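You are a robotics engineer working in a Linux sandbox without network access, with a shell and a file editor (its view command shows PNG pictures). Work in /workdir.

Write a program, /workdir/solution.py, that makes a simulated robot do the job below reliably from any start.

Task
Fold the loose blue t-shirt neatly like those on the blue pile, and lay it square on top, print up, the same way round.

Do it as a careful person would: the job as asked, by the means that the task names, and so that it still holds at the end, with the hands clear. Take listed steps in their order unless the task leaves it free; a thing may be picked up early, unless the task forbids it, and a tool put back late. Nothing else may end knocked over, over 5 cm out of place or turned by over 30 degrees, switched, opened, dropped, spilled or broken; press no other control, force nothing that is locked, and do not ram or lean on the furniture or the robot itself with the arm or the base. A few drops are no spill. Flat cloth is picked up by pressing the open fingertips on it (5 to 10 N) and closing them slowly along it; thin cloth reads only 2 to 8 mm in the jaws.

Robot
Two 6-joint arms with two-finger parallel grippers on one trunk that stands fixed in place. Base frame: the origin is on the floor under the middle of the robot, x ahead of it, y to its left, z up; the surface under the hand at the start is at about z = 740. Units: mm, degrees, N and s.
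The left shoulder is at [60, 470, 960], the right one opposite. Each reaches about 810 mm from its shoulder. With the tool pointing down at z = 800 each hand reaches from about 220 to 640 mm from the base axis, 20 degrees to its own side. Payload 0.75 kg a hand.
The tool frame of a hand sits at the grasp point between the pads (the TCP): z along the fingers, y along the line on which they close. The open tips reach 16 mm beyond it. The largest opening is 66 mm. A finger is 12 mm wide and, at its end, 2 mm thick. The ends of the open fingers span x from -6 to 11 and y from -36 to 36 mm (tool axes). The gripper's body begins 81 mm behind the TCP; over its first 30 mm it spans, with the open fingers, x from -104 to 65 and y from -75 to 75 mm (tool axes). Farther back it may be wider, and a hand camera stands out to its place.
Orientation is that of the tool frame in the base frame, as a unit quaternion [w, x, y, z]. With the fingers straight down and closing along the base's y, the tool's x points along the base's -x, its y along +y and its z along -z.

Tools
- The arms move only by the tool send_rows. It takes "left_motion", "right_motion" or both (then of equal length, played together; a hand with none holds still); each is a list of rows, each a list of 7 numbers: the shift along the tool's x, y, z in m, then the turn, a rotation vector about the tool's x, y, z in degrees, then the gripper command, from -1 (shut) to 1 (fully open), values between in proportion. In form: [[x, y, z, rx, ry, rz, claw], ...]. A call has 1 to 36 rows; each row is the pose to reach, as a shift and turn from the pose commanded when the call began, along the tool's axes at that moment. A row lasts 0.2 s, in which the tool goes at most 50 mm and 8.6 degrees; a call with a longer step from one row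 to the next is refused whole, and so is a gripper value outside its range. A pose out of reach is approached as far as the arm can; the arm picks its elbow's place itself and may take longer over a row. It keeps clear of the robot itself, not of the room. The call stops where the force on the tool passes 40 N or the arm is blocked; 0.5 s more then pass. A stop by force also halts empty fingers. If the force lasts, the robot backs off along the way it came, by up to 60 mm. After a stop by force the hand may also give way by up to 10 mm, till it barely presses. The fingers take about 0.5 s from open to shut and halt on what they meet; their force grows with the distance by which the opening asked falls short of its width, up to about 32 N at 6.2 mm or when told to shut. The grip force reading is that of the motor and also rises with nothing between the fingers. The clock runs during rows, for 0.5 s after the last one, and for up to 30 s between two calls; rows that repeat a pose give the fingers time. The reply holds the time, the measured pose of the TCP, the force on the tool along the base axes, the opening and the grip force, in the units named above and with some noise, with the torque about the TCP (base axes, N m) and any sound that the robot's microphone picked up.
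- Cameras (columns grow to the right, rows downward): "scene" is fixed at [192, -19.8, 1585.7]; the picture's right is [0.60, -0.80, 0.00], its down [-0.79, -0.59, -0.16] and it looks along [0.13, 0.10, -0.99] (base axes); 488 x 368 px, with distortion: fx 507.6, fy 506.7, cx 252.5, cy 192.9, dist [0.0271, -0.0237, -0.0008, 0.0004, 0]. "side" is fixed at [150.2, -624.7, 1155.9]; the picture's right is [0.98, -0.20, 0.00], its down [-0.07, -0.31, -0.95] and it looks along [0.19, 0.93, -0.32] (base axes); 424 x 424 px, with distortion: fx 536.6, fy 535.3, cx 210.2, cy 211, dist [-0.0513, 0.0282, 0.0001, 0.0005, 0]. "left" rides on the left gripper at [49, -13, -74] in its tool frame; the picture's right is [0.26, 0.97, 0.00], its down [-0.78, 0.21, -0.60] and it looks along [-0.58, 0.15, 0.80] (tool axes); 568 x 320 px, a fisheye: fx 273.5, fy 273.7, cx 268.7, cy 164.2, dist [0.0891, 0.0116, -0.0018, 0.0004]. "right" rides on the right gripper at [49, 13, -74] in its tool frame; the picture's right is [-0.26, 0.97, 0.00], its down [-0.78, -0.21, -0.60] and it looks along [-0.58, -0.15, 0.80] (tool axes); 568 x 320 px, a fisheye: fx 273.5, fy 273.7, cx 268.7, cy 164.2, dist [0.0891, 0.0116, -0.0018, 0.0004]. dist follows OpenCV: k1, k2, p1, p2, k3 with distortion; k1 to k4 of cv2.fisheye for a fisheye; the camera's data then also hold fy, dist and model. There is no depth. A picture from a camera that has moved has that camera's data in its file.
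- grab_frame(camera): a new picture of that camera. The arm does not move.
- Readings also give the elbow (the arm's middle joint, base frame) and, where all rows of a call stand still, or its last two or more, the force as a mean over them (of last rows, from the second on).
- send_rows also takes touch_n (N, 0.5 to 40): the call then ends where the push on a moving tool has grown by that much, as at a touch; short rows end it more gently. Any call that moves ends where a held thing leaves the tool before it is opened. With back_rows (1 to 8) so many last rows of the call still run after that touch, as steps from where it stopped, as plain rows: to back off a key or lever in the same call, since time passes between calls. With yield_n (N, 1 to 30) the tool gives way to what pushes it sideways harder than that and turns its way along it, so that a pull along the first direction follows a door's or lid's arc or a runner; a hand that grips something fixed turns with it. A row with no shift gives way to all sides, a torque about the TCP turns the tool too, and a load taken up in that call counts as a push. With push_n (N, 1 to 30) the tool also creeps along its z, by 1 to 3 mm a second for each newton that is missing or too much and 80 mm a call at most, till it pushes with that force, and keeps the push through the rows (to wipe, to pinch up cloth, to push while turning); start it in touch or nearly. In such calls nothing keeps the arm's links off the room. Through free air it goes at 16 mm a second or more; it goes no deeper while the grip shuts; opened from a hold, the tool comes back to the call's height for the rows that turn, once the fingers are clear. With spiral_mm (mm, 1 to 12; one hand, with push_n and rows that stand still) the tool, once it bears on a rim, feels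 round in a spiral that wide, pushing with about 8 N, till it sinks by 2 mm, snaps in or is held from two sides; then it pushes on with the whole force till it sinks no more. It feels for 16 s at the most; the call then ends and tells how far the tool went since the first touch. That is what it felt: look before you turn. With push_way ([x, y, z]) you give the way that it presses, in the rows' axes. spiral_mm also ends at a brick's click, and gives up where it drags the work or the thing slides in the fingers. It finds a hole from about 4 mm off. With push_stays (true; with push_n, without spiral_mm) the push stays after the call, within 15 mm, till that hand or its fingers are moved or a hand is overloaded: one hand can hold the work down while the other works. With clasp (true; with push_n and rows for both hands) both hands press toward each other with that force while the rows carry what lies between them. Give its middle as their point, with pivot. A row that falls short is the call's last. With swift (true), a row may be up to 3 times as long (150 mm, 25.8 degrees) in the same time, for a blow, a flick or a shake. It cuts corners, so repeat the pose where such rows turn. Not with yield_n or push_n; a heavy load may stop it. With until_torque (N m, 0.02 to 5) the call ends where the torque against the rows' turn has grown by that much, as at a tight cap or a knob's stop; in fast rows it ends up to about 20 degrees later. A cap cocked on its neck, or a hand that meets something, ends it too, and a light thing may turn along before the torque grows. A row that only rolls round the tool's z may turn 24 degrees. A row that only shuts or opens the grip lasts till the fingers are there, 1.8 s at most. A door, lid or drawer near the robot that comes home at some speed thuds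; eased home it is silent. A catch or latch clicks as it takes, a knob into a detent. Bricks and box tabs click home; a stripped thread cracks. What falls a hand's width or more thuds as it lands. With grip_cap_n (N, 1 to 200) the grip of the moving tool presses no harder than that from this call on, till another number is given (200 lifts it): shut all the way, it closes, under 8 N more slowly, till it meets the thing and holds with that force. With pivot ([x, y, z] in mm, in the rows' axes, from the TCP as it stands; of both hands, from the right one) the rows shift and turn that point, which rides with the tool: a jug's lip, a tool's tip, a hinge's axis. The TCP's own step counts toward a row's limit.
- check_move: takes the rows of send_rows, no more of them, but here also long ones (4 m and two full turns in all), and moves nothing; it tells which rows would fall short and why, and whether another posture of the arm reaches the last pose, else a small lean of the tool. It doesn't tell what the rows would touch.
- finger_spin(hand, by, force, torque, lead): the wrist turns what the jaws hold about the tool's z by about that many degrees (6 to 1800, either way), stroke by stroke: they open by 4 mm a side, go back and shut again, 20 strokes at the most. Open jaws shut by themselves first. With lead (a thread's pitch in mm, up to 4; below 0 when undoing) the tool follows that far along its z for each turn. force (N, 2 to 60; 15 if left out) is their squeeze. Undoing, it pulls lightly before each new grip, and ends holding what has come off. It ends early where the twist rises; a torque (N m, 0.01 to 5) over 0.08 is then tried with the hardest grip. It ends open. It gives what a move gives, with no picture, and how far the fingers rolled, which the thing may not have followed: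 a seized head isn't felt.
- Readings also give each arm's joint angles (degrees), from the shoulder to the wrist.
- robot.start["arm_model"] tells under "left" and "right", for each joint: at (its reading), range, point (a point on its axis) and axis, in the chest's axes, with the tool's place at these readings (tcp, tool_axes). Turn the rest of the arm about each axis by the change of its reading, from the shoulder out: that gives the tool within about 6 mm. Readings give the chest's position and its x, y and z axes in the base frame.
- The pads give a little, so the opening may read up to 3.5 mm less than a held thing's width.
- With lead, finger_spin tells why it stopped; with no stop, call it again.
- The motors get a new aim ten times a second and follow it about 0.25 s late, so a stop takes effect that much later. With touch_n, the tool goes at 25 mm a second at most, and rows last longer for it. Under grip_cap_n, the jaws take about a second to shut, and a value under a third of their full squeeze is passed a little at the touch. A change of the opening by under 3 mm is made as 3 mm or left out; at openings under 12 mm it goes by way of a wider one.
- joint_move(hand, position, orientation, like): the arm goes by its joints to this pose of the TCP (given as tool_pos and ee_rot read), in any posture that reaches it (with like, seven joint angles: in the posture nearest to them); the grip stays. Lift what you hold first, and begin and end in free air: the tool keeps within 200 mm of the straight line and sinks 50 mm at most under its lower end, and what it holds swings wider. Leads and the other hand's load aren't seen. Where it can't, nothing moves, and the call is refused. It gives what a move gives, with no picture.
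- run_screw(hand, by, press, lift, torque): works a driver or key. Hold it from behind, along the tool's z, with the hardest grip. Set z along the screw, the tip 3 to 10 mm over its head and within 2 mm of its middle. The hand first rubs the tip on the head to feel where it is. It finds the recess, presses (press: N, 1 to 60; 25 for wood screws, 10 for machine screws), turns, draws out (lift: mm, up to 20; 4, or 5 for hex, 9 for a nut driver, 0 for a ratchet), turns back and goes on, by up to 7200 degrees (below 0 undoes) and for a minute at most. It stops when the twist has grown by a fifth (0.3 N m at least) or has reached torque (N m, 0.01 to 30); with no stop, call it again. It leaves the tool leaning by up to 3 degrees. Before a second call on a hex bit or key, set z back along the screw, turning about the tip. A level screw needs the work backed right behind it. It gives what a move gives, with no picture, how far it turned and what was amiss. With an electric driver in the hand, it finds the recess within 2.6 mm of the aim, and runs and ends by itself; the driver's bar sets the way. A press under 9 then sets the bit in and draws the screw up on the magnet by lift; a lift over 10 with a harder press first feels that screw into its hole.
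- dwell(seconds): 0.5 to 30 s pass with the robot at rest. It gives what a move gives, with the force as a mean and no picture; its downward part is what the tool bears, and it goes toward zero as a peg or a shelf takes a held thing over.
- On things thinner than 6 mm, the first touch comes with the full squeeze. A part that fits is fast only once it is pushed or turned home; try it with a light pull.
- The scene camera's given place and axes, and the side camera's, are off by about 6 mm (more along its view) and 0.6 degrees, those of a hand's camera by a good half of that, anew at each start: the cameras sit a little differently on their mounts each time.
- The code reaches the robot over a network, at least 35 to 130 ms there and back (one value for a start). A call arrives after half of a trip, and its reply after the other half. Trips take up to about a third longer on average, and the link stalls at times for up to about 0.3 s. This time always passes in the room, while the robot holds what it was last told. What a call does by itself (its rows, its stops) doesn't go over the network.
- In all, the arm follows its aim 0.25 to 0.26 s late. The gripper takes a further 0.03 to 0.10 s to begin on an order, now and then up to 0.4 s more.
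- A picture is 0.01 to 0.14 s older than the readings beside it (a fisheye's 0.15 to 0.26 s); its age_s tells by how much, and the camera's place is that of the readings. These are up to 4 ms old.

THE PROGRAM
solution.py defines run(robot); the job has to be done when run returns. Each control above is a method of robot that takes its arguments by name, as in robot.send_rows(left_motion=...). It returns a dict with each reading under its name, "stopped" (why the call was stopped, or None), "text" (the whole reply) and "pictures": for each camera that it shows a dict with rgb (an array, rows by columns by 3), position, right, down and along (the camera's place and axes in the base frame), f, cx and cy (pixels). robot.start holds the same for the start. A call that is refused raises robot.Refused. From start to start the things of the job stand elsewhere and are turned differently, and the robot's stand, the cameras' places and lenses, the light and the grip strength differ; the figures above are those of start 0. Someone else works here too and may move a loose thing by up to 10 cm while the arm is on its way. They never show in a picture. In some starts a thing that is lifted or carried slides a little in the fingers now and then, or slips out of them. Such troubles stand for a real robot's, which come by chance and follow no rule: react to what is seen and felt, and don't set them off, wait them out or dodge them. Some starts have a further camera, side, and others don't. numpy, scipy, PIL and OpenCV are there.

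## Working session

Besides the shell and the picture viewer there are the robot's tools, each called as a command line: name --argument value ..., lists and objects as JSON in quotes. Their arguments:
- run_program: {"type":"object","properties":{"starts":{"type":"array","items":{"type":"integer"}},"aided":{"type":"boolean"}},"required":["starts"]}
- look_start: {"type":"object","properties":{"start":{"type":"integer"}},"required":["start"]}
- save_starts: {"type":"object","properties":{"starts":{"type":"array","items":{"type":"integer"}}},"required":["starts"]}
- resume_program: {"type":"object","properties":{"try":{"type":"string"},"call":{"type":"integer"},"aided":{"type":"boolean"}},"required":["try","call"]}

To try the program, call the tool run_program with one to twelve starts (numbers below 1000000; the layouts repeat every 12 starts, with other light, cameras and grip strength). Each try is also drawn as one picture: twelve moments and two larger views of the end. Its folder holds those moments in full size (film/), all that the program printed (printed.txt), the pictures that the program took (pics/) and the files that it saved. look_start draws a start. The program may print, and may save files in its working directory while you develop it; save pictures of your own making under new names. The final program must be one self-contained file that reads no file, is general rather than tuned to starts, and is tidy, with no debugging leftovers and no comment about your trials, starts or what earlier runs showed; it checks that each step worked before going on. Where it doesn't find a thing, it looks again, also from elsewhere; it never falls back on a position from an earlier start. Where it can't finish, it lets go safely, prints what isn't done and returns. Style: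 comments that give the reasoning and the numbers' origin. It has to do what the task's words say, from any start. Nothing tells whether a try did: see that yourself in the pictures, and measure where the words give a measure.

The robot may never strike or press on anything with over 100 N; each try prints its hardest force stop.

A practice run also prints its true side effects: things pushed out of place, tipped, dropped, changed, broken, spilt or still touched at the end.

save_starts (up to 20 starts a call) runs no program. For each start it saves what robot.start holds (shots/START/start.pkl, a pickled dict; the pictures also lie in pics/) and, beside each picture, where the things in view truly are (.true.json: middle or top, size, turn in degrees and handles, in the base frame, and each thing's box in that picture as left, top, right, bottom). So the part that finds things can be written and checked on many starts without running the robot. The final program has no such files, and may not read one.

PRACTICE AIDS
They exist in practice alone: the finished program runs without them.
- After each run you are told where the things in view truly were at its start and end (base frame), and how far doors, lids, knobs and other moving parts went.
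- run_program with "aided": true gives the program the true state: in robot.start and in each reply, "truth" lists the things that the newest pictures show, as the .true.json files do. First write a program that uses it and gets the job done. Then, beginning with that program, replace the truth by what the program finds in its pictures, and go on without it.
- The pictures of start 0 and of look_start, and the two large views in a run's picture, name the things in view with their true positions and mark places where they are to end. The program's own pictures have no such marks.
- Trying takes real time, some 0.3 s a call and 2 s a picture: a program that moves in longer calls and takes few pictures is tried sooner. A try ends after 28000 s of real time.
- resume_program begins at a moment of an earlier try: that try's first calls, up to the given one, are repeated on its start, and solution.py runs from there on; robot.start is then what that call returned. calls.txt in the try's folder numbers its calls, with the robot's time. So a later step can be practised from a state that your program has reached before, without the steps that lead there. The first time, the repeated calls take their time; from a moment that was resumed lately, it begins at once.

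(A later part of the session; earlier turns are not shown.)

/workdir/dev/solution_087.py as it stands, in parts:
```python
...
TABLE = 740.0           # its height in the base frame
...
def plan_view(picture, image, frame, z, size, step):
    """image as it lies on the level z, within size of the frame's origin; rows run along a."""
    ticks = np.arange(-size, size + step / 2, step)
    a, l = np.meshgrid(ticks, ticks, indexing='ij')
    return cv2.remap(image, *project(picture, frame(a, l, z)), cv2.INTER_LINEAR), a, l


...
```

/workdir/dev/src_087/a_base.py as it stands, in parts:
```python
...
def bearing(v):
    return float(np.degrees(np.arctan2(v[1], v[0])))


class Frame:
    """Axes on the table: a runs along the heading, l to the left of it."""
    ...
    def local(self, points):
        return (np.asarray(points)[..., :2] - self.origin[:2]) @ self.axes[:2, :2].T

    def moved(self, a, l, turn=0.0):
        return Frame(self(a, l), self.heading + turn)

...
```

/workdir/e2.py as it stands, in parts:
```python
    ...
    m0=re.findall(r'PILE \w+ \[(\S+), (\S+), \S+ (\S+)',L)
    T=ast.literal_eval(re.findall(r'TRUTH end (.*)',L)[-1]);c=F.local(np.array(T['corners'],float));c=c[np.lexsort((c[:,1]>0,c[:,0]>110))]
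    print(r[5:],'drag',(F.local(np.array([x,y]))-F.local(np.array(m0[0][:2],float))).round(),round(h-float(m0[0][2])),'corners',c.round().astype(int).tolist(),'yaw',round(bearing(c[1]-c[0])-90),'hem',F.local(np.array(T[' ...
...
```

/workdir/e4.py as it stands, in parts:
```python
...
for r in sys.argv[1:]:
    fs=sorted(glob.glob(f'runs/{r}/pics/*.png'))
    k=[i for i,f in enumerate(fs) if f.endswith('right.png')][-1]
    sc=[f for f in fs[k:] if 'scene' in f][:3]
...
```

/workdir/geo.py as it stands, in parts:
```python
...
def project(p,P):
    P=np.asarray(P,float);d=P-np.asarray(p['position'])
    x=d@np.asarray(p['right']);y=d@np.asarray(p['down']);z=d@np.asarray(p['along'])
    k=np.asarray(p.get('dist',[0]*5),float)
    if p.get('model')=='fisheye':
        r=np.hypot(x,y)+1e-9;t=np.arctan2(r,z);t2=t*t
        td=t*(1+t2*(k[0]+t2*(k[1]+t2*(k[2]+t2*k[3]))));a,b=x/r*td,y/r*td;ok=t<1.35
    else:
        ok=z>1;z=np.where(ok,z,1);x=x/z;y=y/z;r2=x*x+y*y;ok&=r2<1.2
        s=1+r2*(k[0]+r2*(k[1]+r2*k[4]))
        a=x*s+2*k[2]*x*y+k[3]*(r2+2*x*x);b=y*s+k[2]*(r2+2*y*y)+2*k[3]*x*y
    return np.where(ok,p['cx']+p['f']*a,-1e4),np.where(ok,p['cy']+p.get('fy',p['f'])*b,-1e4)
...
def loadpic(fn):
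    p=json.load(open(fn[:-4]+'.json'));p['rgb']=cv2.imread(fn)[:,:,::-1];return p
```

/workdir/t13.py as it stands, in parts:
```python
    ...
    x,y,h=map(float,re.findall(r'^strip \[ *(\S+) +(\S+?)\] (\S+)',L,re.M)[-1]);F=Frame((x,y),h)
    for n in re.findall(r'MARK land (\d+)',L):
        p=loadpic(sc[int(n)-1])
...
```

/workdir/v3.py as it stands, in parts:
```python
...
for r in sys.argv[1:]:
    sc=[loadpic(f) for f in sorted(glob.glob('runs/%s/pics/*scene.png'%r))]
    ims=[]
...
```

```bash
cd /workdir && cat > t28.py <<'EOF'
# lateral offset of the neck from the middle of the hem, through the steps (positive: to the robot's left at the half fold)
import glob,numpy as np,re,sys,ast
exec(open('src/a_base.py').read())
np.set_printoptions(suppress=True,linewidth=220)
num=lambda s:[float(x) for x in re.findall(r'-?\d+\.?\d*',s)]
def st(t):
    T=ast.literal_eval(t);c=np.array(T['corners'],float)[:,:2];h=np.array(T['own_corners'],float)[:2,:2];n=np.array(T['neck'],float)[:2]
    c=c[np.argsort(np.linalg.norm(c-n,axis=1))];far=c[:2];near=c[2:]
    v=near[0]-near[1];v/=np.linalg.norm(v);a=np.array([v[1],-v[0]])
    if a@(near.mean(0)-far.mean(0))<0:a=-a
    F=Frame(near.mean(0),bearing(a))
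    return F.local(n)[1],F.local(h.mean(0))[1],np.ptp(F.local(far)[:,1]),np.ptp(F.local(near)[:,1]),np.ptp(F.local(c)[:,1])
R=[]
for r in sorted(sum((glob.glob('runs/%s*'%q) for q in sys.argv[1].split(',')),[])):
    try:L=open(r+'/log.txt').read()
    except:continue
    if 'TRUTH end' not in L or 'TRUTH land' not in L:continue
    lands=re.findall(r'TRUTH land (.*)',L)
    S=[st(lands[0]),st(lands[-1])]+[st(re.findall(r'TRUTH %s (.*)'%k,L)[-1]) for k in('half','round','over','end')]
    aside=re.findall(r'  aside (.*)',L)
    row=[s[0]-s[1] for s in S]+[S[2][2],S[-1][2],S[-1][4]]
    R.append(row)
    print(r[5:].ljust(13),np.int_(np.round(row[:6])),'hem',np.int_(np.round([s[1] for s in S])),'farw',np.int_(np.round(row[6:])),len(lands),aside)
R=np.array(R);print(R.mean(0).round(1));print(R.std(0).round(1));print(np.corrcoef(R.T).round(2))
EOF
python t28.py 082,083,084,085,086,088
```

```text
083_start120  [  7   4   3   3 -11 -10] hem [ 5  3  3 -2 -8 -3] farw [191 213 213] 2 ['[-6.  2.]']
083_start121  [15 20 18 19  1  1] hem [-16 -17 -16 -17 -12  -1] farw [211 209 209] 2 ['[-9. -1.]']
083_start123  [13 15 15 17 -8 -6] hem [ 0  1  0 -9  1  9] farw [193 188 188] 2 ['[-4. -2.]']
083_start124  [27 23 10 11 -4  6] hem [ 3  2  0 -7 -1 -5] farw [198 203 203] 2 ['[ 9. nan]']
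083_start128  [ 4  9 11 13 -3  1] hem [  6   2   2  -2 -16  -2] farw [181 192 192] 2 ['[-14.  -1.]']
083_start131  [  5   5   1   2 -16 -13] hem [-5  1  2 -1 -2  2] farw [179 189 189] 2 ['[-5.  1.]']
083_start55   [30 23 15 18 -1  2] hem [-18 -17 -14 -14 -16  -8] farw [190 196 196] 2 ['[ 3. nan]']
083_start64   [13 15 13 14 -7 -7] hem [-10  -5  -6 -16  -6  -3] farw [183 209 209] 2 ['[5. 3.]']
084_start122  [11 21 15 16 -5 -4] hem [-5  2  3 -1 -4  1] farw [192 182 182] 2 ['[-9. nan]']
084_start125  [ 5  6  2  4 -8 -9] hem [12  3  1 -3 -5 -4] farw [166 179 179] 2 ['[-1.  3.]']
084_start126  [  5   1   1   4 -10  -7] hem [-4  8  8  4 -3  7] farw [177 188 189] 2 ['[2. 4.]']
084_start127  [  1   7   6   7 -12 -11] hem [ 3 -3 -4 -3  3  7] farw [177 185 185] 2 ['[-13. -13.]']
084_start129  [19 15 11 13  0  0] hem [-2 -1  0 -8 -8 -1] farw [177 192 192] 2 ['[2. 6.]']
084_start130  [10  8  6  8 -3 -1] hem [-1  4  6  3 -3  6] farw [162 192 192] 2 ['[-0. nan]']
084_start50   [12 20 17 18 -1 -9] hem [ 1 -5 -5 -8 -1  6] farw [179 190 192] 2 ['[-10.  nan]']
084_start57   [20 16 13 17  7  5] hem [ -5 -11 -12 -20 -13  -6] farw [152 184 184] 2 ['[11. -2.]']
086_start67   [ 6 12 11 17  0  5] hem [ 5  7  8  6 15 16] farw [193 189 189] 2 ['[ -2. -10.]']
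086_start68   [ 3 13 12 16 -2  3] hem [  2  -2  -2  -8 -21 -21] farw [199 221 221] 2 ['[-12.  nan]']
086_start69   [ -8   3  -4  -5 -24 -24] hem [11  2  2 -6  3 18] farw [176 194 202] 2 ['[ -5. -12.]']
086_start70   [14 12 14 15 -5 -8] hem [ -7  -2  -1  -7 -22  -6] farw [170 195 195] 2 ['[-1. nan]']
086_start71   [ 9 14 20 20 10  7] hem [ 4  3  2 -1 -5  5] farw [193 206 206] 2 ['[-10.  -2.]']
086_start73   [20 22 14 18  0  4] hem [-5 -8 -8 -9 -1 -2] farw [193 187 187] 2 ['[ 3. -5.]']
086_start74   [81 33 26 29 11 13] hem [-95  -5  -5  -9 -13  -6] farw [208 205 205] 2 ['[-13.  nan]']
086_start75   [11 15 15 19 -1  1] hem [14 18 17 15 13 22] farw [197 186 186] 2 ['[23. nan]']
086_start76   [ 16   8   4   4 -13 -15] hem [-9 -3 -1 -2 -2 10] farw [192 214 214] 3 ['[7. 4.]']
086_start77   [14 12 12 15 -5 -5] hem [-3  9  8  2  0 13] farw [186 203 209] 2 ['[4. 5.]']
086_start78   [ 12   2   0   0 -14  -8] hem [-10   8   8   1  -6  -1] farw [178 192 192] 2 ['[4. 0.]']
086_start84   [ 13  10   7   6 -15 -15] hem [ 2  8  8  8 13 22] farw [177 191 191] 2 ['[ 4. -2.]']
088_start134  [16 23 17 20  3  7] hem [-12 -14 -14 -21 -14 -14] farw [182 195 204] 2 ['[-19.  nan]']
088_start138  [ 9  5  5 10 -9 -5] hem [-11  -8  -8 -15 -25 -14] farw [187 198 207] 2 ['[1. 0.]']
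[ 13.7  13.1  10.4  12.2  -4.9  -3.4 184.7 195.6 196.7]
[14.6  7.5  6.7  7.5  7.6  7.9 12.6 10.2 10.6]
[[1.   0.73 0.62 0.6  0.56 0.57 0.36 0.18 0.13]
 [0.73 1.   0.89 0.85 0.74 0.71 0.48 0.1  0.07]
 [0.62 0.89 1.   0.97 0.86 0.74 0.47 0.16 0.11]
 [0.6  0.85 0.97 1.   0.9  0.81 0.44 0.11 0.08]
 [0.56 0.74 0.86 0.9  1.   0.91 0.26 0.1  0.05]
 [0.57 0.71 0.74 0.81 0.91 1.   0.36 0.11 0.06]
 [0.36 0.48 0.47 0.44 0.26 0.36 1.   0.53 0.49]
 [0.18 0.1  0.16 0.11 0.1  0.11 0.53 1.   0.97]
 [0.13 0.07 0.11 0.08 0.05 0.06 0.49 0.97 1.  ]]
```

```bash
cd /workdir && for t in t21 t22 t25; do echo "== $t"; cat $t.py | head -30; python $t.py 083,084,086,088; done 2>&1 | cut -c1-240
```

```text
== t21
# truth near/far through the stages of the draw, with measured and planned
import glob,numpy as np,re,sys,ast
exec(open('src/a_base.py').read())
E=[]
for r in sorted(sum((glob.glob('runs/%s*'%q) for q in sys.argv[1].split(',')),[])):
    L=open(r+'/log.txt').read()
    if 'MARK over' not in L:continue
    out=[];F=None
    for l in L[L.index('MARK over'):].split('\n'):
        m=re.match(r'PILE (over|laid) \[(\S+), (\S+), \S+ (\S+)',l)
        if m:F=Frame((float(m[2]),float(m[3])),float(m[4])).moved(-114.5,0)
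        m=re.match(r'TRUTH (over|laid) (.*)',l)
        if m:
            T=ast.literal_eval(m[2]);c=F.local(np.array(T['corners'],float));c=c[np.lexsort((c[:,1]>0,c[:,0]>c[:,0].mean()))]
            t=np.r_[(c[0]+c[1])/2,(c[2]+c[3])/2];out.append('T(%d %d|%d %d)'%tuple(t.round()));last=t,c,T['top_z']
        m=re.search(r'lies \[ *(\S+) +(\S+?) *\] (\S+)',l)
        if m:out.append('M(%d %d|%d)'%(float(m[1]),float(m[2]),float(m[2])+195*np.sin(np.radians(float(m[3])))))
        m=re.match(r'draw (\S+) \[ *(\S+) +(\S+) .*array\(\[ *(\S+), +(\S+?) *\]\), (\S+)\)',l)
        if m:out.append('\n      l%s pull %s %s P(%d %d|%d)'%(m[1],m[2],m[3],float(m[4]),float(m[5]),float(m[5])+195*np.sin(np.radians(float(m[6])))))
        if l.startswith('PILE end'):
            m=re.findall(r'PILE (?:bare|end) \[(\S+), (\S+), \S+ (\S+)',L);out.append('drag %s'%(np.array(m[-1],float)-np.array(m[0],float)))
        if l.startswith(('TROUBLE','STOPPED','SHORT')):out.append(l[:5])
    print(r[5:].ljust(12),*out,'corners l',last[1][:,1].round(),'top',last[2]);E.append(last[0])
print(np.mean(E,0).round(1),np.std(E,0).round(1))
083_start120 T(65 1|252 8) M(51 -8|7) 
      l-5 pull -23. 3. P(28 -4|3) M(25 -8|6) T(39 -1|229 2) 
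      l-10 pull -26. 6. P(0 0|0) M(-8 -7|0) T(9 -3|201 -1) drag [-1.  0.  0.] corners l [ -90.   85. -107.  106.] top 843
083_start121 T(60 -5|245 -10) M(53 -10|-14) 
      l20 pull -25. 6. P(28 -5|-8) M(33 -8|-13) T(38 -4|228 -11) 
      l25 pull -33. 6. P(0 -3|-2) M(3 -4|-6) T(9 -2|202 2) drag [0. 0. 0.] corners l [ -99.   95. -102.  107.] top 840
083_start123 T(59 5|254 -1) M(56 3|-3) 
      l5 pull -28. 0. P(28 3|0) M(27 -1|3) T(31 1|229 -3) 
      l-5 pull -27. 0. P(0 -1|0) M(0 -4|-4) T(5 -3|202 -10) drag [2. 0. 0.] corners l [ -90.   84. -104.   84.] top 846
083_start124 T(71 3|254 5) M(70 4|-3) 
      l0 pull -42. -4. P(28 0|0) M(19 -5|-6) T(28 -6|219 -7) 
      l25 pull -19. 6. P(0 1|-1) M(-5 -2|-1) T(2 -4|200 -11) drag [2. 2. 1.] corners l [ -95.   86. -113.   90.] top 842
083_start128 T(67 -10|253 5) M(44 -23|12) 
      l-5 pull -17. 7. P(28 -15|6) M(24 -14|0) T(44 -7|233 2) 
      l10 pull -23. 12. P(0 -1|-1) M(-11 -4|0) T(12 3|204 3) drag [ 0. -1.  0.] corners l [-80.  85. -93.  99.] top 848
083_start131 T(69 -2|262 9) M(61 -4|4) 
      l0 pull -33. 3. P(28 0|2) M(24 -4|6) T(31 -1|225 3) 
      l-5 pull -24. 6. P(0 3|1) M(-8 -1|2) T(0 1|198 -3) drag [0. 0. 0.] corners l [-86.  88. -98.  92.] top 842
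083_start55  T(70 -2|259 6) M(52 -4|-1) 
      l5 pull -24. 3. P(28 -1|-1) M(28 -5|0) T(46 -2|242 8) 
      l10 pull -28. 6. P(0 1|0) M(-14 0|0) T(12 1|211 4) drag [0. 0. 0.] corners l [-89.  92. -94. 102.] top 848
083_start64  T(60 -8|245 9) M(49 -5|1) 
      l0 pull -21. 3. P(28 -2|0) M(29 -5|0) T(39 -10|231 5) 
      l5 pull -29. 6. P(0 1|0) M(-7 -2|1) T(4 -7|200 1) drag [ 1. -1.  0.] corners l [ -95.   81. -103.  105.] top 844
084_start122 T(59 -1|251 2) M(51 -4|0) 
      l5 pull -22. 3. P(28 -1|1) M(28 -10|-3) T(38 -4|236 3) 
      l10 pull -28. 6. P(0 -3|0) STOPP M(-8 -4|-2) T(5 -1|202 -1) drag [-5.  2.  1.] corners l [-90.  88. -93.  90.] top 846
084_start125 T(70 7|261 3) M(63 7|-5) 
      l0 pull -35. -3. P(28 3|-2) M(20 -3|-3) T(32 -2|230 4) 
      l5 pull -20. 0. P(0 -3|-1) STOPP TROUB M(-1 9|0) T(11 13|210 4) drag [0. 0. 0.] corners l [-58.  84. -87.  94.] top 851
084_start126 T(74 2|264 3) M(58 5|2) 
      l-5 pull -30. -3. P(28 2|2) M(27 1|2) T(44 0|239 5) 
      l-5 pull -27. 0. P(0 1|0) M(-5 -1|1) T(14 -2|203 -1) drag [0. 0. 0.] corners l [-90.  86. -96.  93.] top 842
084_start127 T(63 6|254 7) M(57 4|-4) 
      l0 pull -29. -3. P(28 0|-2) M(22 -5|1) T(32 -1|220 4) 
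      l5 pull -22. 6. P(0 2|0) M(-7 1|0) T(6 1|200 -2) drag [0. 0. 0.] corners l [-82.  84. -94.  90.] top 842
084_start129 T(66 0|261 0) M(58 1|-5) 
      l5 pull -30. 0. P(28 1|-2) M(25 -2|-2) T(34 -2|233 3) 
      l0 pull -25. 0. P(0 -2|-2) M(-5 -3|1) T(3 -3|201 4) drag [2. 0. 1.] corners l [-93.  86. -92. 100.] top 843
084_start130 T(71 1|261 18) M(63 0|13) 
      l-10 pull -35. 0. P(28 1|6) M(25 -1|6) T(31 0|227 13) 
      l-15 pull -26. 0. P(0 0|0) M(-8 -1|7) T(1 -2|192 6) drag [ 1. -1.  1.] corners l [-85.  81. -90. 101.] top 843
084_start50  T(47 1|244 -16) M(43 0|-15) 
      l20 pull -15. 0. P(28 -1|-9) M(29 -4|-9) T(36 -4|234 -9) 
      l25 pull -30. 6. P(0 2|0) M(0 -3|-9) T(11 -2|207 -7) drag [0. 0. 1.] corners l [ -92.   88. -102.   88.] top 849
084_start57  T(65 -7|259 -2) M(56 -5|-6) 
      l10 pull -28. 3. P(28 -2|-2) M(22 -5|-5) T(30 -7|223 2) 
      l20 pull -22. 6. P(0 1|0) M(-8 -1|-2) T(1 -4|193 2) drag [0. 0. 1.] corners l [-87.  80. -90.  94.] top 844
086_start67  T(68 8|257 -2) M(54 1|-8) 
      l5 pull -20. 0. P(34 1|-5) M(34 -1|-7) T(49 4|243 -3) 
      l10 pull -34. 0. P(0 -2|-1) M(-4 -6|-2) T(15 1|211 8) drag [0. 0. 0.] corners l [-83.  85. -86. 102.] top 843
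086_start68  T(56 -1|238 5) M(33 -7|11) 
      l-15 pull -34. 6. P(0 1|0) M(-4 -5|-3) T(21 2|202 0) drag [ 0. -1.  1.] corners l [ -88.   91. -111.  112.] top 853
086_start69  T(68 -22|248 -5) M(63 -24|16) 
      l-5 pull -30. 8. P(34 -14|5) M(29 -12|-17) T(39 -17|225 -29) 
      l40 pull -30. 12. P(0 0|-1) M(2 -10|-15) T(17 -13|206 -26) drag [0. 0. 1.] corners l [ -98.   71. -123.   71.] top 840
086_start70  T(67 -1|250 15) M(54 0|3) 
      l-5 pull -20. 0. P(34 0|1) M(31 -4|1) T(46 0|233 7) 
      l5 pull -31. 6. P(0 3|1) M(-8 4|-2) T(7 6|202 2) drag [ 1. -1.  1.] corners l [-79.  91. -96.  99.] top 848
086_start71  T(70 -5|253 4) M(61 -11|1) 
      l5 pull -27. 5. P(34 -5|0) M(30 -10|0) T(40 -4|233 1) 
      l5 pull -29. 6. P(0 -3|0) M(-10 -7|0) T(1 -2|195 4) drag [1. 0. 0.] corners l [-91.  86. -99. 107.] top 842
086_start73  T(63 11|257 1) M(49 3|0) 
      l0 pull -15. 0. P(34 3|0) M(34 1|2) T(46 6|242 7) 
      l-5 pull -34. 0. P(0 2|0) M(-4 -2|-2) T(9 1|206 4) drag [1. 0. 0.] corners l [-81.  84. -90.  98.] top 843
086_start74  T(59 10|254 11) M(52 5|13) 
      l-15 pull -19. -2. P(34 3|8) M(34 4|8) T(40 7|240 12) 
      l-20 pull -34. -6. P(0 -2|0) M(3 1|3) T(7 2|207 4) drag [1. 0. 0.] corners l [-90.  93. -99. 106.] top 838
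086_start75  T(66 -3|257 8) M(50 -4|3) 
      l0 pull -16. 2. P(34 -2|1) M(35 -9|5) T(51 -6|243 12) 
      l-5 pull -35. 6. P(0 -2|-1) M(-2 -7|-4) T(14 -5|213 7) drag [1. 0. 0.] corners l [-88.  79. -86.  99.] top 846
086_start76  T(68 -7|252 0) M(66 -2|-6) 
      l5 pull -32. 0. P(34 -3|-4) M(36 -4|-9) T(38 -9|233 -5) 
      l20 pull -36. 6. P(0 2|1) M(-5 -7|0) T(2 -10|196 2) drag [ 1. -2.  0.] corners l [-100.   80. -104.  108.] top 840
086_start77  T(69 -6|254 -7) M(59 -7|-9) 
      l10 pull -25. 3. P(34 -4|-5) M(32 -4|-11) T(42 -6|230 -4) 
      l25 pull -33. 6. P(0 1|0) M(-4 -3|-1) T(10 -4|196 0) drag [0. 0. 0.] corners l [ -94.   87. -102.  101.] top 845
086_start78  T(77 7|264 3) M(61 9|0) 
      l-5 pull -26. -3. P(34 6|0) M(31 8|3) T(47 3|239 2) 
      l-10 pull -31. -6. P(0 1|0) M(-4 1|-2) T(12 -3|206 -4) drag [0. 0. 0.] corners l [-87.  81. -99.  92.] top 846
086_start84  T(65 17|250 6) M(52 7|-3) 
      l0 pull -18. -2. P(34 5|-1) M(33 3|3) T(44 11|242 5) 
      l-5 pull -33. 0. P(0 3|0) M(-6 2|2) T(7 8|200 -1) drag [0. 0. 0.] corners l [-74.  90. -97.  94.] top 846
088_start134 T(50 10|246 -7) M(40 3|-5) 
      l10 pull -40. 0. P(0 2|1) M(1 -4|-5) T(9 5|201 7) drag [0. 0. 0.] corners l [-85.  94. -92. 105.] top 842
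088_start138 T(82 -5|264 12) M(63 -6|8) 
      l-5 pull -29. 3. P(34 -2|4) M(30 -4|1) T(51 -3|236 3) 
      l5 pull -29. 6. P(0 3|1) M(-4 1|0) T(16 2|209 3) drag [0. 0. 0.] corners l [-87.  90. -96. 103.] top 846
[ 8.400e+00 -8.000e-01  2.026e+02 -1.000e-01] [5.3 5.  5.3 6.6]
== t22
# widths of the packet (truth corners) through the stages, and extents on the pile
import glob,numpy as np,re,sys,ast
exec(open('src/a_base.py').read())
E=[]
for r in sorted(sum((glob.glob('runs/%s*'%q) for q in sys.argv[1].split(',')),[])):
    L=open(r+'/log.txt').read()
    if 'TRUTH end' not in L:continue
    row=[]
    for tag in ('half','pivot','over','end'):
        m=re.findall(r'TRUTH %s (.*)'%tag,L)
        if not m:row+=[np.nan]*2;continue
        T=ast.literal_eval(m[-1]);c=np.array(T['corners'],float);n=np.array(T['neck'],float)
        c=c[np.argsort(np.linalg.norm(c[:,:2]-n[:2],axis=1))]
        row+=[np.linalg.norm((c[2]-c[3])[:2]),np.linalg.norm((c[0]-c[1])[:2])]
    x,y,h=map(float,re.findall(r'PILE end \[(\S+), (\S+), \S+ (\S+)',L)[-1]);F=Frame((x,y),h).moved(-114.5,0)
    c=F.local(c);row+=[c[:,1].min(),c[:,1].max(),np.ptp(c[:,1]),c[:,0].min(),F.local(n)[0]]
    E.append(row);print(r[5:].ljust(12),np.round(row))
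print('near/far width at half, pivot, over, end; lmin lmax span amin neck');print(np.nanmean(E,0).round());print(np.nanstd(E,0).round())
/workdir/t22.py:18: RuntimeWarning: Mean of empty slice
  print('near/far width at half, pivot, over, end; lmin lmax span amin neck');print(np.nanmean(E,0).round());print(np.nanstd(E,0).round())
numpy/lib/_nanfunctions_impl.py:2015: RuntimeWarning: Degrees of freedom <= 0 for slice.
  var = nanvar(a, axis=axis, dtype=dtype, out=out, ddof=ddof,
083_start120 [ 189.  191.   nan   nan  180.  202.  175.  213. -107.  106.  213.    6.
  216.]
083_start121 [ 201.  211.   nan   nan  199.  207.  195.  210. -102.  107.  209.    7.
  217.]
083_start123 [ 190.  193.   nan   nan  187.  186.  174.  188. -104.   84.  188.    3.
  214.]
083_start124 [ 190.  198.   nan   nan  186.  200.  181.  203. -113.   90.  203.   -3.
  208.]
083_start128 [178. 182.  nan  nan 170. 187. 165. 193. -93.  99. 193.  10. 216.]
083_start131 [189. 179.  nan  nan 184. 185. 174. 189. -98.  92. 189.  -4. 208.]
083_start55  [189. 190.  nan  nan 189. 177. 182. 196. -94. 102. 196.  11. 212.]
083_start64  [ 187.  184.   nan   nan  180.  203.  176.  209. -103.  105.  209.    4.
  212.]
084_start122 [184. 193.  nan  nan 180. 190. 177. 182. -93.  90. 182.   4. 216.]
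084_start125 [177. 166.  nan  nan 171. 176. 143. 181. -87.  94. 181.   2. 222.]
084_start126 [190. 177.  nan  nan 178. 170. 176. 188. -96.  93. 188.  11. 218.]
084_start127 [175. 178.  nan  nan 174. 180. 167. 185. -94.  90. 185.   5. 210.]
084_start129 [189. 177.  nan  nan 186. 191. 179. 192. -93. 100. 193.  -2. 211.]
084_start130 [177. 163.  nan  nan 171. 179. 167. 192. -90. 101. 192.  -5. 209.]
084_start50  [ 187.  180.   nan   nan  187.  184.  180.  190. -102.   88.  190.   10.
  213.]
084_start57  [176. 152.  nan  nan 172. 162. 167. 184. -90.  94. 184.  -0. 207.]
086_start67  [178. 193.  nan  nan 173. 191. 168. 189. -86. 102. 188.   9. 214.]
086_start68  [ 188.  199.   nan   nan  184.  221.  181.  223. -111.  112.  223.   13.
  224.]
086_start69  [ 176.  176.   nan   nan  170.  188.  168.  195. -123.   71.  195.   13.
  222.]
086_start70  [178. 170.  nan  nan 176. 184. 171. 196. -96.  99. 196.   0. 205.]
086_start71  [185. 194.  nan  nan 185. 211. 178. 206. -99. 107. 206.  -4. 209.]
086_start73  [175. 195.  nan  nan 172. 179. 165. 188. -90.  98. 187.   9. 220.]
086_start74  [188. 208.  nan  nan 189. 199. 183. 205. -99. 106. 205.   7. 220.]
086_start75  [177. 197.  nan  nan 171. 182. 167. 186. -88.  99. 187.   8. 215.]
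086_start76  [ 189.  193.   nan   nan  186.  199.  180.  214. -104.  108.  212.   -5.
  213.]
086_start77  [ 186.  186.   nan   nan  188.  186.  182.  203. -102.  101.  203.    0.
  212.]
086_start78  [178. 178.  nan  nan 171. 180. 168. 192. -99.  92. 192.  12. 213.]
086_start84  [176. 177.  nan  nan 172. 190. 164. 191. -97.  94. 191.   6. 211.]
088_start134 [188. 183.  nan  nan 188. 176. 179. 198. -92. 105. 197.   2. 218.]
088_start138 [190. 188.  nan  nan 185. 185. 178. 199. -96. 103. 199.   8. 217.]
near/far width at half, pivot, over, end; lmin lmax span amin neck
[184. 185.  nan  nan 180. 188. 174. 196. -98.  98. 196.   5. 214.]
[ 6. 13. nan nan  8. 12.  9. 10.  8.  8. 10.  6.  5.]
== t25
# lateral offset of upper half (neck) over lower (hem middle), in the packet's axes (+ = packet's left)
import glob,numpy as np,re,sys,ast
exec(open('src/a_base.py').read())
np.set_printoptions(suppress=True,linewidth=200)
E=[]
for r in sorted(sum((glob.glob('runs/%s*'%q) for q in sys.argv[1].split(',')),[])):
    L=open(r+'/log.txt').read()
    if 'TRUTH end' not in L or 'TRUTH half' not in L:continue
    row=[]
    for tag in ('land1','land','half','round','over','end'):
        m=re.findall(r'TRUTH %s (.*)'%tag.strip('1'),L)
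        T=ast.literal_eval(m[0 if tag=='land1' else -1]);c=np.array(T['corners'],float)[:,:2];n=np.array(T['neck'],float)[:2];h=np.array(T['own_corners'],float)[:2,:2]
        c=c[np.argsort(np.linalg.norm(c-h.mean(0),axis=1))]
        f=c[2:].mean(0);F=Frame(f,bearing(h.mean(0)-f))
        row+=[F.local(n)[1]]
    w=np.linalg.norm(c[0]-c[1])
    a=[float(x) for x in re.findall(r'aside \[(.*)\]',L)[-1].split()]
    rb=re.findall(r'TRUTH half.*\nrainbow \S+ \(array\(\[(.*),(.*)\]\), (.*)\)',L)[-1]
    pk=re.findall(r'packet .*\[(\S+) (\S+)\]',L)
    row+=[w,*a,*map(float,rb),float(pk[0][1]),float(pk[-1][1])]
    E.append(row);print(r[5:].ljust(12),np.round(row))
E=np.array(E)
print('land1 land half round over end | far width | aside l r | rainbow a l h | packet w half, round');print(np.nanmean(E,0).round(1));print(np.nanstd(E,0).round(1))
np.save('dev/t25.npy',E)
083_start120 [ -8.  -4.  -2.  -3.  11.  10. 213.  -6.   2.  66.  -2.   1. 208. 204.]
083_start121 [-13. -21. -19. -21.  -2.  -1. 210.  -9.  -1.  62.   0.   0. 216. 218.]
083_start123 [-13. -16. -15. -17.   8.   6. 188.  -4.  -2.  63.  -4.   1. 202. 200.]
083_start124 [-28. -23. -10. -12.   4.  -6. 203.   9.  nan  63.  -3.   3. 205. 200.]
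083_start128 [ -6.  -9. -11. -13.   1.  -1. 193. -14.  -1.  66.  -3.   1. 196. 197.]
083_start131 [ -3.  -5.  -1.  -2.  16.  13. 189.  -5.   1.  63.  -3.   1. 202. 202.]
083_start55  [-28. -23. -16. -19.  -0.  -2. 196.   3.  nan  60.   0.  -3. 202. 204.]
083_start64  [-12. -16. -13. -15.   6.   7. 209.   5.   3.  63.   4.  -1. 203. 202.]
084_start122 [ -9. -20. -15. -16.   4.   4. 182.  -9.  nan  63.  -6.  -1. 201. 196.]
084_start125 [ -8.  -7.  -2.  -4.   8.   8. 181.  -1.   3.  66.  -3.   3. 184. 186.]
084_start126 [ -4.  -0.   0.  -3.  10.   8. 188.   2.   4.  64.   4.   2. 196. 193.]
084_start127 [ -2.  -7.  -6.  -8.  12.  11. 185. -13. -13.  60.  -8.   3. 191. 194.]
084_start129 [-19. -15. -11. -14.  -1.  -0. 192.   2.   6.  64.   2.   1. 196. 198.]
084_start130 [-10.  -7.  -5.  -8.   3.   1. 192.  -0.  nan  68.  -4.   0. 191. 189.]
084_start50  [-13. -19. -18. -19.   1.   9. 190. -10.  nan  64.  -4.  -1. 197. 199.]
084_start57  [-20. -18. -15. -20.  -8.  -5. 184.  11.  -2.  62.   0.  -1. 196. 188.]
086_start67  [ -6. -11. -10. -16.   1.  -4. 189.  -2. -10.  62.  -6.  -2. 208. 193.]
086_start68  [ -3. -13. -13. -17.  -0.  -5. 223. -12.  nan  66.  -2.  -2. 206. 215.]
086_start69  [  7.  -3.   4.   5.  24.  25. 195.  -5. -12.  62.   2.   4. 189. 188.]
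086_start70  [-12. -12. -14. -15.   3.   7. 196.  -1.  nan  62.  -8.  -1. 192. 194.]
086_start71  [-10. -14. -20. -20. -10.  -6. 206. -10.  -2.  63.  -8.   1. 210. 204.]
086_start73  [-19. -22. -16. -19.   0.  -5. 188.   3.  -5.  69.  -9.  -2. 200. 208.]
086_start74  [-24. -31. -27. -31. -12. -13. 205. -13.  nan  66.  -4.   1. 215. 212.]
086_start75  [-13. -14. -14. -18.   2.  -0. 186.  23.  nan  62.  -4.  -4. 211. 214.]
086_start76  [-14.  -9.  -4.  -4.  13.  15. 214.   7.   4.  63.   0.   1. 203. 207.]
086_start77  [-13. -11. -11. -15.   5.   6. 203.   4.   5.  66.   0.   1. 200. 202.]
086_start78  [ -9.  -1.   1.   1.  14.   8. 192.   4.   0.  62.   3.   1. 193. 190.]
086_start84  [-13.  -9.  -6.  -5.  16.  17. 191.   4.  -2.  63.  -3.  -1. 195. 201.]
088_start134 [-11. -20. -19. -22.  -5.  -9. 198. -19.  nan  64.  -4.  -2. 202. 207.]
088_start138 [ -8.  -6.  -6. -11.   8.   4. 199.   1.   0.  63.   2.   1. 196. 200.]
land1 land half round over end | far width | aside l r | rainbow a l h | packet w half, round
[-11.4 -12.8 -10.5 -12.8   4.4   3.4 196.   -1.8  -1.1  63.7  -2.4   0.2 200.2 200.2]
[ 7.4  7.4  7.1  7.9  7.9  8.4 10.4  8.7  5.2  2.1  3.6  1.9  7.5  8.2]
```

```bash
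cd /workdir && python - <<'EOF'
import json,glob
f=sorted(glob.glob('shots/0/pics/*.true.json'))
print(f)
for g in f:
    if 'scene' in g or 'side' in g: print(g, open(g).read()[:2500])
EOF
ls runs/088_start138 runs/088_start138/film
```

```text
['shots/0/pics/000_left.true.json', 'shots/0/pics/000_right.true.json', 'shots/0/pics/000_scene.true.json', 'shots/0/pics/000_side.true.json']
shots/0/pics/000_scene.true.json {"time_s": 0.0, "things": [{"name": "blue t-shirt", "centre": [457.0, -1.0, 742.0], "corners": [[304.0, -242.0, 742.0], [657.0, -192.0, 743.0], [469.0, 276.0, 743.0], [180.0, 67.0, 742.0]], "top_z": 748.0, "own_corners": [[304.0, -242.0, 742.0], [180.0, 67.0, 742.0], [469.0, 276.0, 743.0], [657.0, -192.0, 743.0]], "lies_open": 1.0, "neck": [645.0, 75.0, 742.0], "box": [212, 19, 506, 304]}, {"name": "folded blue t-shirt", "centre": [363.0, 419.0, 792.0], "size": [189.0, 229.0, 21.0], "yaw": -88.0, "tilt": 0, "foot_top_z": [782.0, 802.0], "box": [35, 31, 151, 108]}, {"name": "folded blue t-shirt", "centre": [376.0, 420.0, 771.0], "size": [189.0, 229.0, 21.0], "yaw": -87.0, "tilt": 0, "foot_top_z": [758.0, 783.0], "box": [114, 63, 159, 110]}, {"name": "folded blue t-shirt", "centre": [369.0, 423.0, 750.0], "size": [189.0, 229.0, 21.0], "yaw": -90.0, "tilt": 0, "foot_top_z": [738.0, 762.0], "box": [47, 54, 170, 115]}]}
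shots/0/pics/000_side.true.json {"time_s": 0.0, "things": [{"name": "blue t-shirt", "centre": [457.0, -1.0, 742.0], "corners": [[304.0, -242.0, 742.0], [657.0, -192.0, 743.0], [469.0, 276.0, 743.0], [180.0, 67.0, 742.0]], "top_z": 748.0, "own_corners": [[304.0, -242.0, 742.0], [180.0, 67.0, 742.0], [469.0, 276.0, 743.0], [657.0, -192.0, 743.0]], "lies_open": 1.0, "neck": [645.0, 75.0, 742.0], "box": [140, 256, 427, 427]}, {"name": "folded blue t-shirt", "centre": [363.0, 419.0, 792.0], "size": [189.0, 229.0, 21.0], "yaw": -88.0, "tilt": 0, "foot_top_z": [782.0, 802.0], "box": [155, 195, 267, 233]}, {"name": "folded blue t-shirt", "centre": [376.0, 420.0, 771.0], "size": [189.0, 229.0, 21.0], "yaw": -87.0, "tilt": 0, "foot_top_z": [758.0, 783.0], "box": [158, 222, 269, 243]}, {"name": "folded blue t-shirt", "centre": [369.0, 423.0, 750.0], "size": [189.0, 229.0, 21.0], "yaw": -90.0, "tilt": 0, "foot_top_z": [738.0, 762.0], "box": [155, 220, 262, 251]}]}
runs/088_start138:
calls.txt
ck_held.txt
ck_square.txt
ck_tow.txt
film
film.png
log.txt
pics
printed.txt
solution.py

runs/088_start138/film:
00_0s.png
01_16s.png
02_23s.png
03_35s.png
04_51s.png
05_72s.png
06_82s.png
07_97s.png
08_118s.png
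09_151s.png
10_175s.png
11_208s.png
```

```bash
cd /workdir && cat > t29.py <<'EOF'
# which layer makes the far corners: hem corners (own) against the footprint's far corners, in the packet's axes
import glob,numpy as np,re,sys,ast
exec(open('src/a_base.py').read())
np.set_printoptions(suppress=True,linewidth=220)
num=lambda s:[float(x) for x in re.findall(r'-?\d+\.?\d*',s)]
R=[]
for r in sorted(sum((glob.glob('runs/%s*'%q) for q in sys.argv[1].split(',')),[])):
    L=open(r+'/log.txt').read()
    if 'TRUTH end' not in L or 'TRUTH half' not in L:continue
    x,y,h=map(float,re.findall(r'PILE end \[(\S+), (\S+), \S+ (\S+)',L)[-1]);F=Frame((x,y),h).moved(-114.5,0)
    hw=[]
    for k in('drawn','half','round','over','end'):
        T=ast.literal_eval(re.findall(r'TRUTH %s (.*)'%k,L)[-1]);o=np.array(T['own_corners'],float);hw.append(np.linalg.norm((o[0]-o[1])[:2]))
    c=np.array(T['corners'],float);c=np.c_[F.local(c),c[:,2]-802];c=c[np.argsort(c[:,0])][2:];c=c[np.argsort(-c[:,1])]
    o=np.c_[F.local(o),o[:,2]-802];hem=o[:2][np.argsort(-o[:2,1])]
    T=ast.literal_eval(re.findall(r'TRUTH drawn (.*)',L)[-1]);s=np.array(T['corners'],float);n=np.array(T['neck'],float);s=s[np.argsort(np.linalg.norm(s-n,axis=1))]
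    sw=np.linalg.norm((s[0]-s[1])[:2]),np.linalg.norm((s[2]-s[3])[:2])
    print(r[5:].ljust(13),'strip sh/hem',np.int_(sw),'hem w',np.int_(hw),'far',np.int_(c[0]),np.int_(c[1]),'hem',np.int_(hem[0]),np.int_(hem[1]),'W',int(c[0,1]-c[1,1]))
    R.append([*sw,*hw,c[0,1]-c[1,1]])
R=np.array(R);print(R.mean(0).round(1));print(R.std(0).round(1));print(np.corrcoef(R.T)[-1].round(2))
EOF
python t29.py 083,084,086,088; python - <<'EOF'
import cv2,numpy as np
ims=[cv2.imread(f'/workdir/runs/088_start138/film/{f}') for f in ('01_16s.png','04_51s.png','05_72s.png','06_82s.png')]
print([i.shape for i in ims])
cv2.imwrite('/workdir/m.png',np.vstack([np.hstack(ims[:2]),np.hstack(ims[2:])]))
EOF
```

```text
083_start120  strip sh/hem [181 188] hem w [168 167 166 148 154] far [197 106  30] [ 203 -107    8] hem [205  69   6] [200 -84   7] W 213
083_start121  strip sh/hem [190 185] hem w [148 152 151 133 133] far [191 106  17] [ 213 -102   -4] hem [190  69   6] [210 -62  15] W 208
083_start123  strip sh/hem [180 181] hem w [156 156 157 138 136] far [201  83  13] [ 202 -104   13] hem [195  53   5] [198 -83   6] W 188
083_start124  strip sh/hem [182 191] hem w [159 159 162 136 160] far [201  90   2] [ 199 -112    1] hem [200  69   6] [198 -91   6] W 203
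083_start128  strip sh/hem [180 178] hem w [157 158 158 147 150] far [202  99  10] [206 -93  23] hem [199  76   7] [196 -74   6] W 192
083_start131  strip sh/hem [174 186] hem w [153 151 152 123 131] far [200  91   2] [195 -97   3] hem [196  55  11] [192 -75   6] W 189
083_start55   strip sh/hem [172 181] hem w [145 148 149 130 140] far [207 102  12] [214 -93   4] hem [208  78   6] [207 -62   6] W 196
083_start64   strip sh/hem [180 181] hem w [154 156 157 143 150] far [195 105  21] [ 203 -103    7] hem [196  71   6] [201 -79   6] W 208
084_start122  strip sh/hem [169 174] hem w [142 145 146 129 132] far [200  89  34] [203 -92  12] hem [192  61  11] [198 -70   6] W 182
084_start125  strip sh/hem [169 174] hem w [157 160 160 145 151] far [208  94  24] [211 -86  28] hem [201  71   6] [186 -79   6] W 181
084_start126  strip sh/hem [172 175] hem w [162 164 161 141 145] far [204  92  12] [202 -95   3] hem [203  70   8] [192 -74   5] W 188
084_start127  strip sh/hem [168 172] hem w [152 158 157 140 145] far [200  90   5] [199 -94  13] hem [200  66   7] [192 -78   6] W 184
084_start129  strip sh/hem [163 171] hem w [140 142 142 130 133] far [197 100  11] [205 -91   2] hem [193  75   7] [197 -58   6] W 191
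084_start130  strip sh/hem [168 171] hem w [143 146 146 144 146] far [187 101  10] [196 -90   5] hem [186  78   7] [188 -67   6] W 191
084_start50   strip sh/hem [170 169] hem w [144 148 144 132 134] far [204  88   3] [ 210 -101   21] hem [195  61   7] [210 -72   6] W 190
084_start57   strip sh/hem [163 166] hem w [152 154 153 144 143] far [191  93  10] [194 -89   2] hem [188  71   7] [190 -72   6] W 183
086_start67   strip sh/hem [163 170] hem w [147 155 157 138 147] far [204 101   6] [218 -86   4] hem [203  72   7] [210 -74   5] W 188
086_start68   strip sh/hem [169 179] hem w [141 143 142 150 151] far [196 111  10] [ 208 -111   26] hem [195  81   5] [207 -69   6] W 222
086_start69   strip sh/hem [168 171] hem w [154 158 157 142 153] far [212  71  13] [ 199 -123   -3] hem [210  53   7] [ 205 -100    0] W 194
086_start70   strip sh/hem [171 175] hem w [135 136 135 127 129] far [204  99  -1] [200 -96   9] hem [200  62   6] [192 -66   6] W 195
086_start71   strip sh/hem [173 175] hem w [157 161 158 142 144] far [189 106   1] [200 -98  28] hem [190  74   6] [193 -69   6] W 205
086_start73   strip sh/hem [174 173] hem w [159 163 161 143 150] far [198  97  26] [213 -89  25] hem [193  79   7] [197 -70   6] W 187
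086_start74   strip sh/hem [147 184] hem w [141 144 144 138 136] far [204 105  22] [210 -98  25] hem [189  75   6] [198 -60   7] W 204
086_start75   strip sh/hem [171 166] hem w [121 123 123 112 116] far [203  98   1] [221 -85  13] hem [204  44  15] [216 -71   5] W 184
086_start76   strip sh/hem [173 180] hem w [143 148 148 143 154] far [183 108  15] [ 207 -104    3] hem [189  73   6] [205 -80   7] W 212
086_start77   strip sh/hem [178 178] hem w [159 159 157 142 144] far [192 101   9] [ 199 -101    8] hem [194  75   7] [189 -68   5] W 203
086_start78   strip sh/hem [162 165] hem w [148 161 162 131 144] far [203  92  26] [209 -99   4] hem [199  69   7] [206 -74   6] W 191
086_start84   strip sh/hem [163 170] hem w [148 152 154 155 152] far [202  93   7] [197 -96  11] hem [202  63   7] [184 -87   9] W 190
088_start134  strip sh/hem [163 173] hem w [154 160 159 153 158] far [191 105   4] [210 -92  23] hem [195  83   5] [192 -75   6] W 197
088_start138  strip sh/hem [180 183] hem w [158 157 156 137 146] far [208 103  -2] [209 -96  13] hem [205  72   6] [201 -74   6] W 199
[171.7 176.6 150.3 153.2 152.9 139.  144.  195.7]
[ 8.2  6.6  9.3  9.2  9.1  9.   9.7 10.3]
[0.28 0.59 0.11 0.05 0.04 0.3  0.33 1.  ]
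[(400, 640, 3), (400, 640, 3), (400, 640, 3), (400, 640, 3)]
```

View /workdir/m.png

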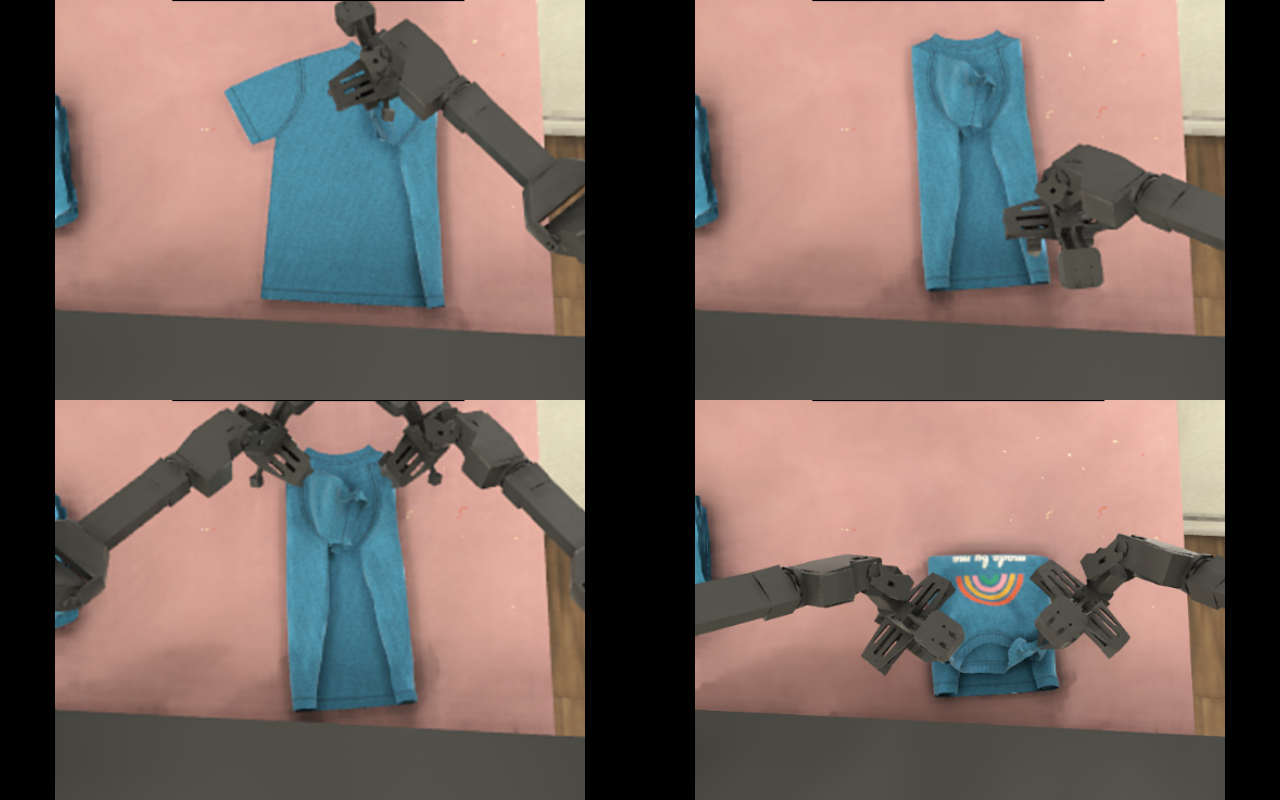

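```bash
cd /workdir && diff <(grep -v '^CKS\|^KEYS' runs/084_start122/solution.py) <(grep -v '^CKS\|^KEYS' runs/086_start67/solution.py) | cut -c1-200; echo ------; diff <(grep -v '^CKS\|^KEYS' runs/086_start67/solution.py) <(grep -v '^CKS\|^KEYS' runs/088_start134/solution.py) | cut -c1-200 | head -150
```

```text
544,545c544,545
<     """For each newton an arm gives 1 mm when stretched out, and a third of that near the shoulder."""
<     return np.clip(np.linalg.norm((tip - SHOULDER[hand])[:2]) / 520, 0.3, 1.1)
---
>     """How many millimetres the arm gives for each newton. That grows with the square of its stretch."""
>     return np.clip(np.linalg.norm((tip - SHOULDER[hand])[:2]) / 530, 0.48, 1.05) ** 2
555c555
<     for _ in range(12):
---
>     for _ in range(14):
568,569c568,569
<     given = arms.lag(hand)[2] - 8 * softness(hand, arms.tip(hand))
<     return np.clip(min(0.6 * (arms.press(hand) - 13), given), 0, 4)
---
>     soft = softness(hand, arms.tip(hand))
>     return np.clip(min(min(soft, 0.6) * (arms.press(hand) - 13), arms.lag(hand)[2] - 8 * soft), 0, 4)
939c939
< LAST_DRAW = 28      # so much of that is kept for a second pull, which corrects the first
---
> LAST_DRAW = 34      # so much of that is kept for a second pull, which corrects the first
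1133c1133
<     corner = Spot('left', PILE, pile, (4, 80), 90, 54, 0, PILE_TOP + 12, PILE_RIM, thick=20, roll=4)
---
>     corner = Spot('left', PILE, pile, (4, 80), 90, 54, 0, PILE_TOP + 5, PILE_RIM, thick=27, roll=4)
1143c1143
<     if lies.origin[0] > LAST_DRAW + 14:
---
>     if lies.origin[0] > LAST_DRAW + 8:
1146c1146
<     grip = Spot('left', PILE, pile, (0, 45), 90, 46, 0, PILE_TOP + 12, PILE_RIM, thick=20, roll=4, straight=True)
---
>     grip = Spot('left', PILE, pile, (0, 45), 90, 44, 0, PILE_TOP + 5, PILE_RIM, thick=27, roll=4, straight=True)
1148c1148,1150
<     grip.at = lies(2, l + 6)[:2]
---
>     grip.at = lies(3, l + 6)[:2]
>     # The outer finger is to stand 12 mm within the pile's round edge, on which it would snag.
>     grip.at[0] += np.clip(12 + grip.opening / 2 - grip.at[0], 0, 9)
------
661c661
< HALF_WIDTHS = np.array([91, 84])
---
> HALF_WIDTHS = np.array([90, 83])
981,982c981,982
<             if rainbow(picture, frame, PILE_TOP).origin[0] > 100:
<                 raise Trouble('the pile heads toward the robot')
---
>             if rainbow(picture, frame, PILE_TOP).origin[0] > 100 or abs(frame.heading) > 60:
>                 raise Trouble('the pile does not head away from the robot, as it must for the left hand')
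1084c1084,1085
<     tips[:, 2] = PILE_TOP + np.interp(pile.local(tips)[:, 1], *np.transpose(CLIMB + [(last + l, up) for l, up in SETTLE]))
---
>     profile = np.array(CLIMB + [(last + l, up) for l, up in SETTLE])
>     tips[:, 2] = PILE_TOP + np.interp(pile.local(tips)[:, 1], *profile.T)
```

```bash
cd /workdir && cat > t30.py <<'EOF'
# first landing of the half fold: what tells the upper half's offset from the lower
import glob,numpy as np,re,sys,ast,cv2,pickle
from geo import loadpic
exec(open('dev/solution_087.py').read())
np.set_printoptions(suppress=True,linewidth=220)
num=lambda s:[float(x) for x in re.findall(r'-?\d+\.?\d*(?:e-?\d+)?',s)]
D=[];ims=[]
for r in sorted(sum((glob.glob('runs/%s*'%q) for q in sys.argv[1].split(',')),[])):
    try:L=open(r+'/log.txt').read()
    except:continue
    if 'TRUTH half' not in L or 'TRUTH land' not in L or '  aside' not in L:continue
    try:ck=ast.literal_eval(open(r+'/ck_tow.txt').read());err=np.array(ck[1][3][1])
    except Exception as e:print(r,e);continue
    pre,post=L.split('\n  aside ',1)
    s=num(re.findall(r'\nstrip (.*)',pre)[-1]);F=Frame(s[:2],s[2])
    aside=np.array([float(x) for x in post.split('\n')[0].strip('[]').split()])
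    ld=num(re.findall(r'\nland t \S+ (.*)',post)[0]);tips=np.array([np.add(ld[0:3],ld[3:6]),np.add(ld[10:13],ld[13:16])])
    n=int(re.findall(r'MARK land (\d+)',post)[0])
    sc=sorted(glob.glob(r+'/pics/*scene.png'))
    fs=sorted(glob.glob(r+'/pics/*.png'));k=[i for i,f in enumerate(fs) if f.endswith('right.png')][-1]
    f=[f for f in fs[k:] if 'scene' in f][0];p=loadpic(f);p['position']=np.array(p['position'])+err
    T=[ast.literal_eval(t) for t in re.findall(r'TRUTH (?:land|half) (.*)',post)]
    E=re.findall(r'TRUTH end (.*)',post)
    D.append(dict(r=r[5:],F=F.origin[:2].tolist()+[F.heading],aside=aside,tips=tips,f=f,err=err,T=T,E=E and ast.literal_eval(E[-1]),strip=s,fl=fs[k-1],fr=fs[k],T0=ast.literal_eval(re.findall(r'TRUTH drawn (.*)',pre)[-1])))
    im=np.ascontiguousarray(plan_view(p,np.ascontiguousarray(p['rgb'][:,:,::-1]),F.moved(120,0),TABLE+8,150,1.25)[0][::-1,::-1])
    for t in F.local(tips):cv2.circle(im,(int((150-t[1])/1.25),int((270-t[0])/1.25)),3,(0,0,255),1)
    cv2.putText(im,r[5:],(3,14),0,0.4,(0,255,255),1);ims.append(im)
pickle.dump(D,open('dev/land.pkl','wb'));print(len(D))
c=6;ims=ims[-30:]
while len(ims)%c:ims.append(ims[0]*0)
cv2.imwrite('m.png',np.vstack([np.hstack(ims[i:i+c]) for i in range(0,len(ims),c)]))
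EOF
python t30.py 077,078,083,084,086,088
```

```text
36
```

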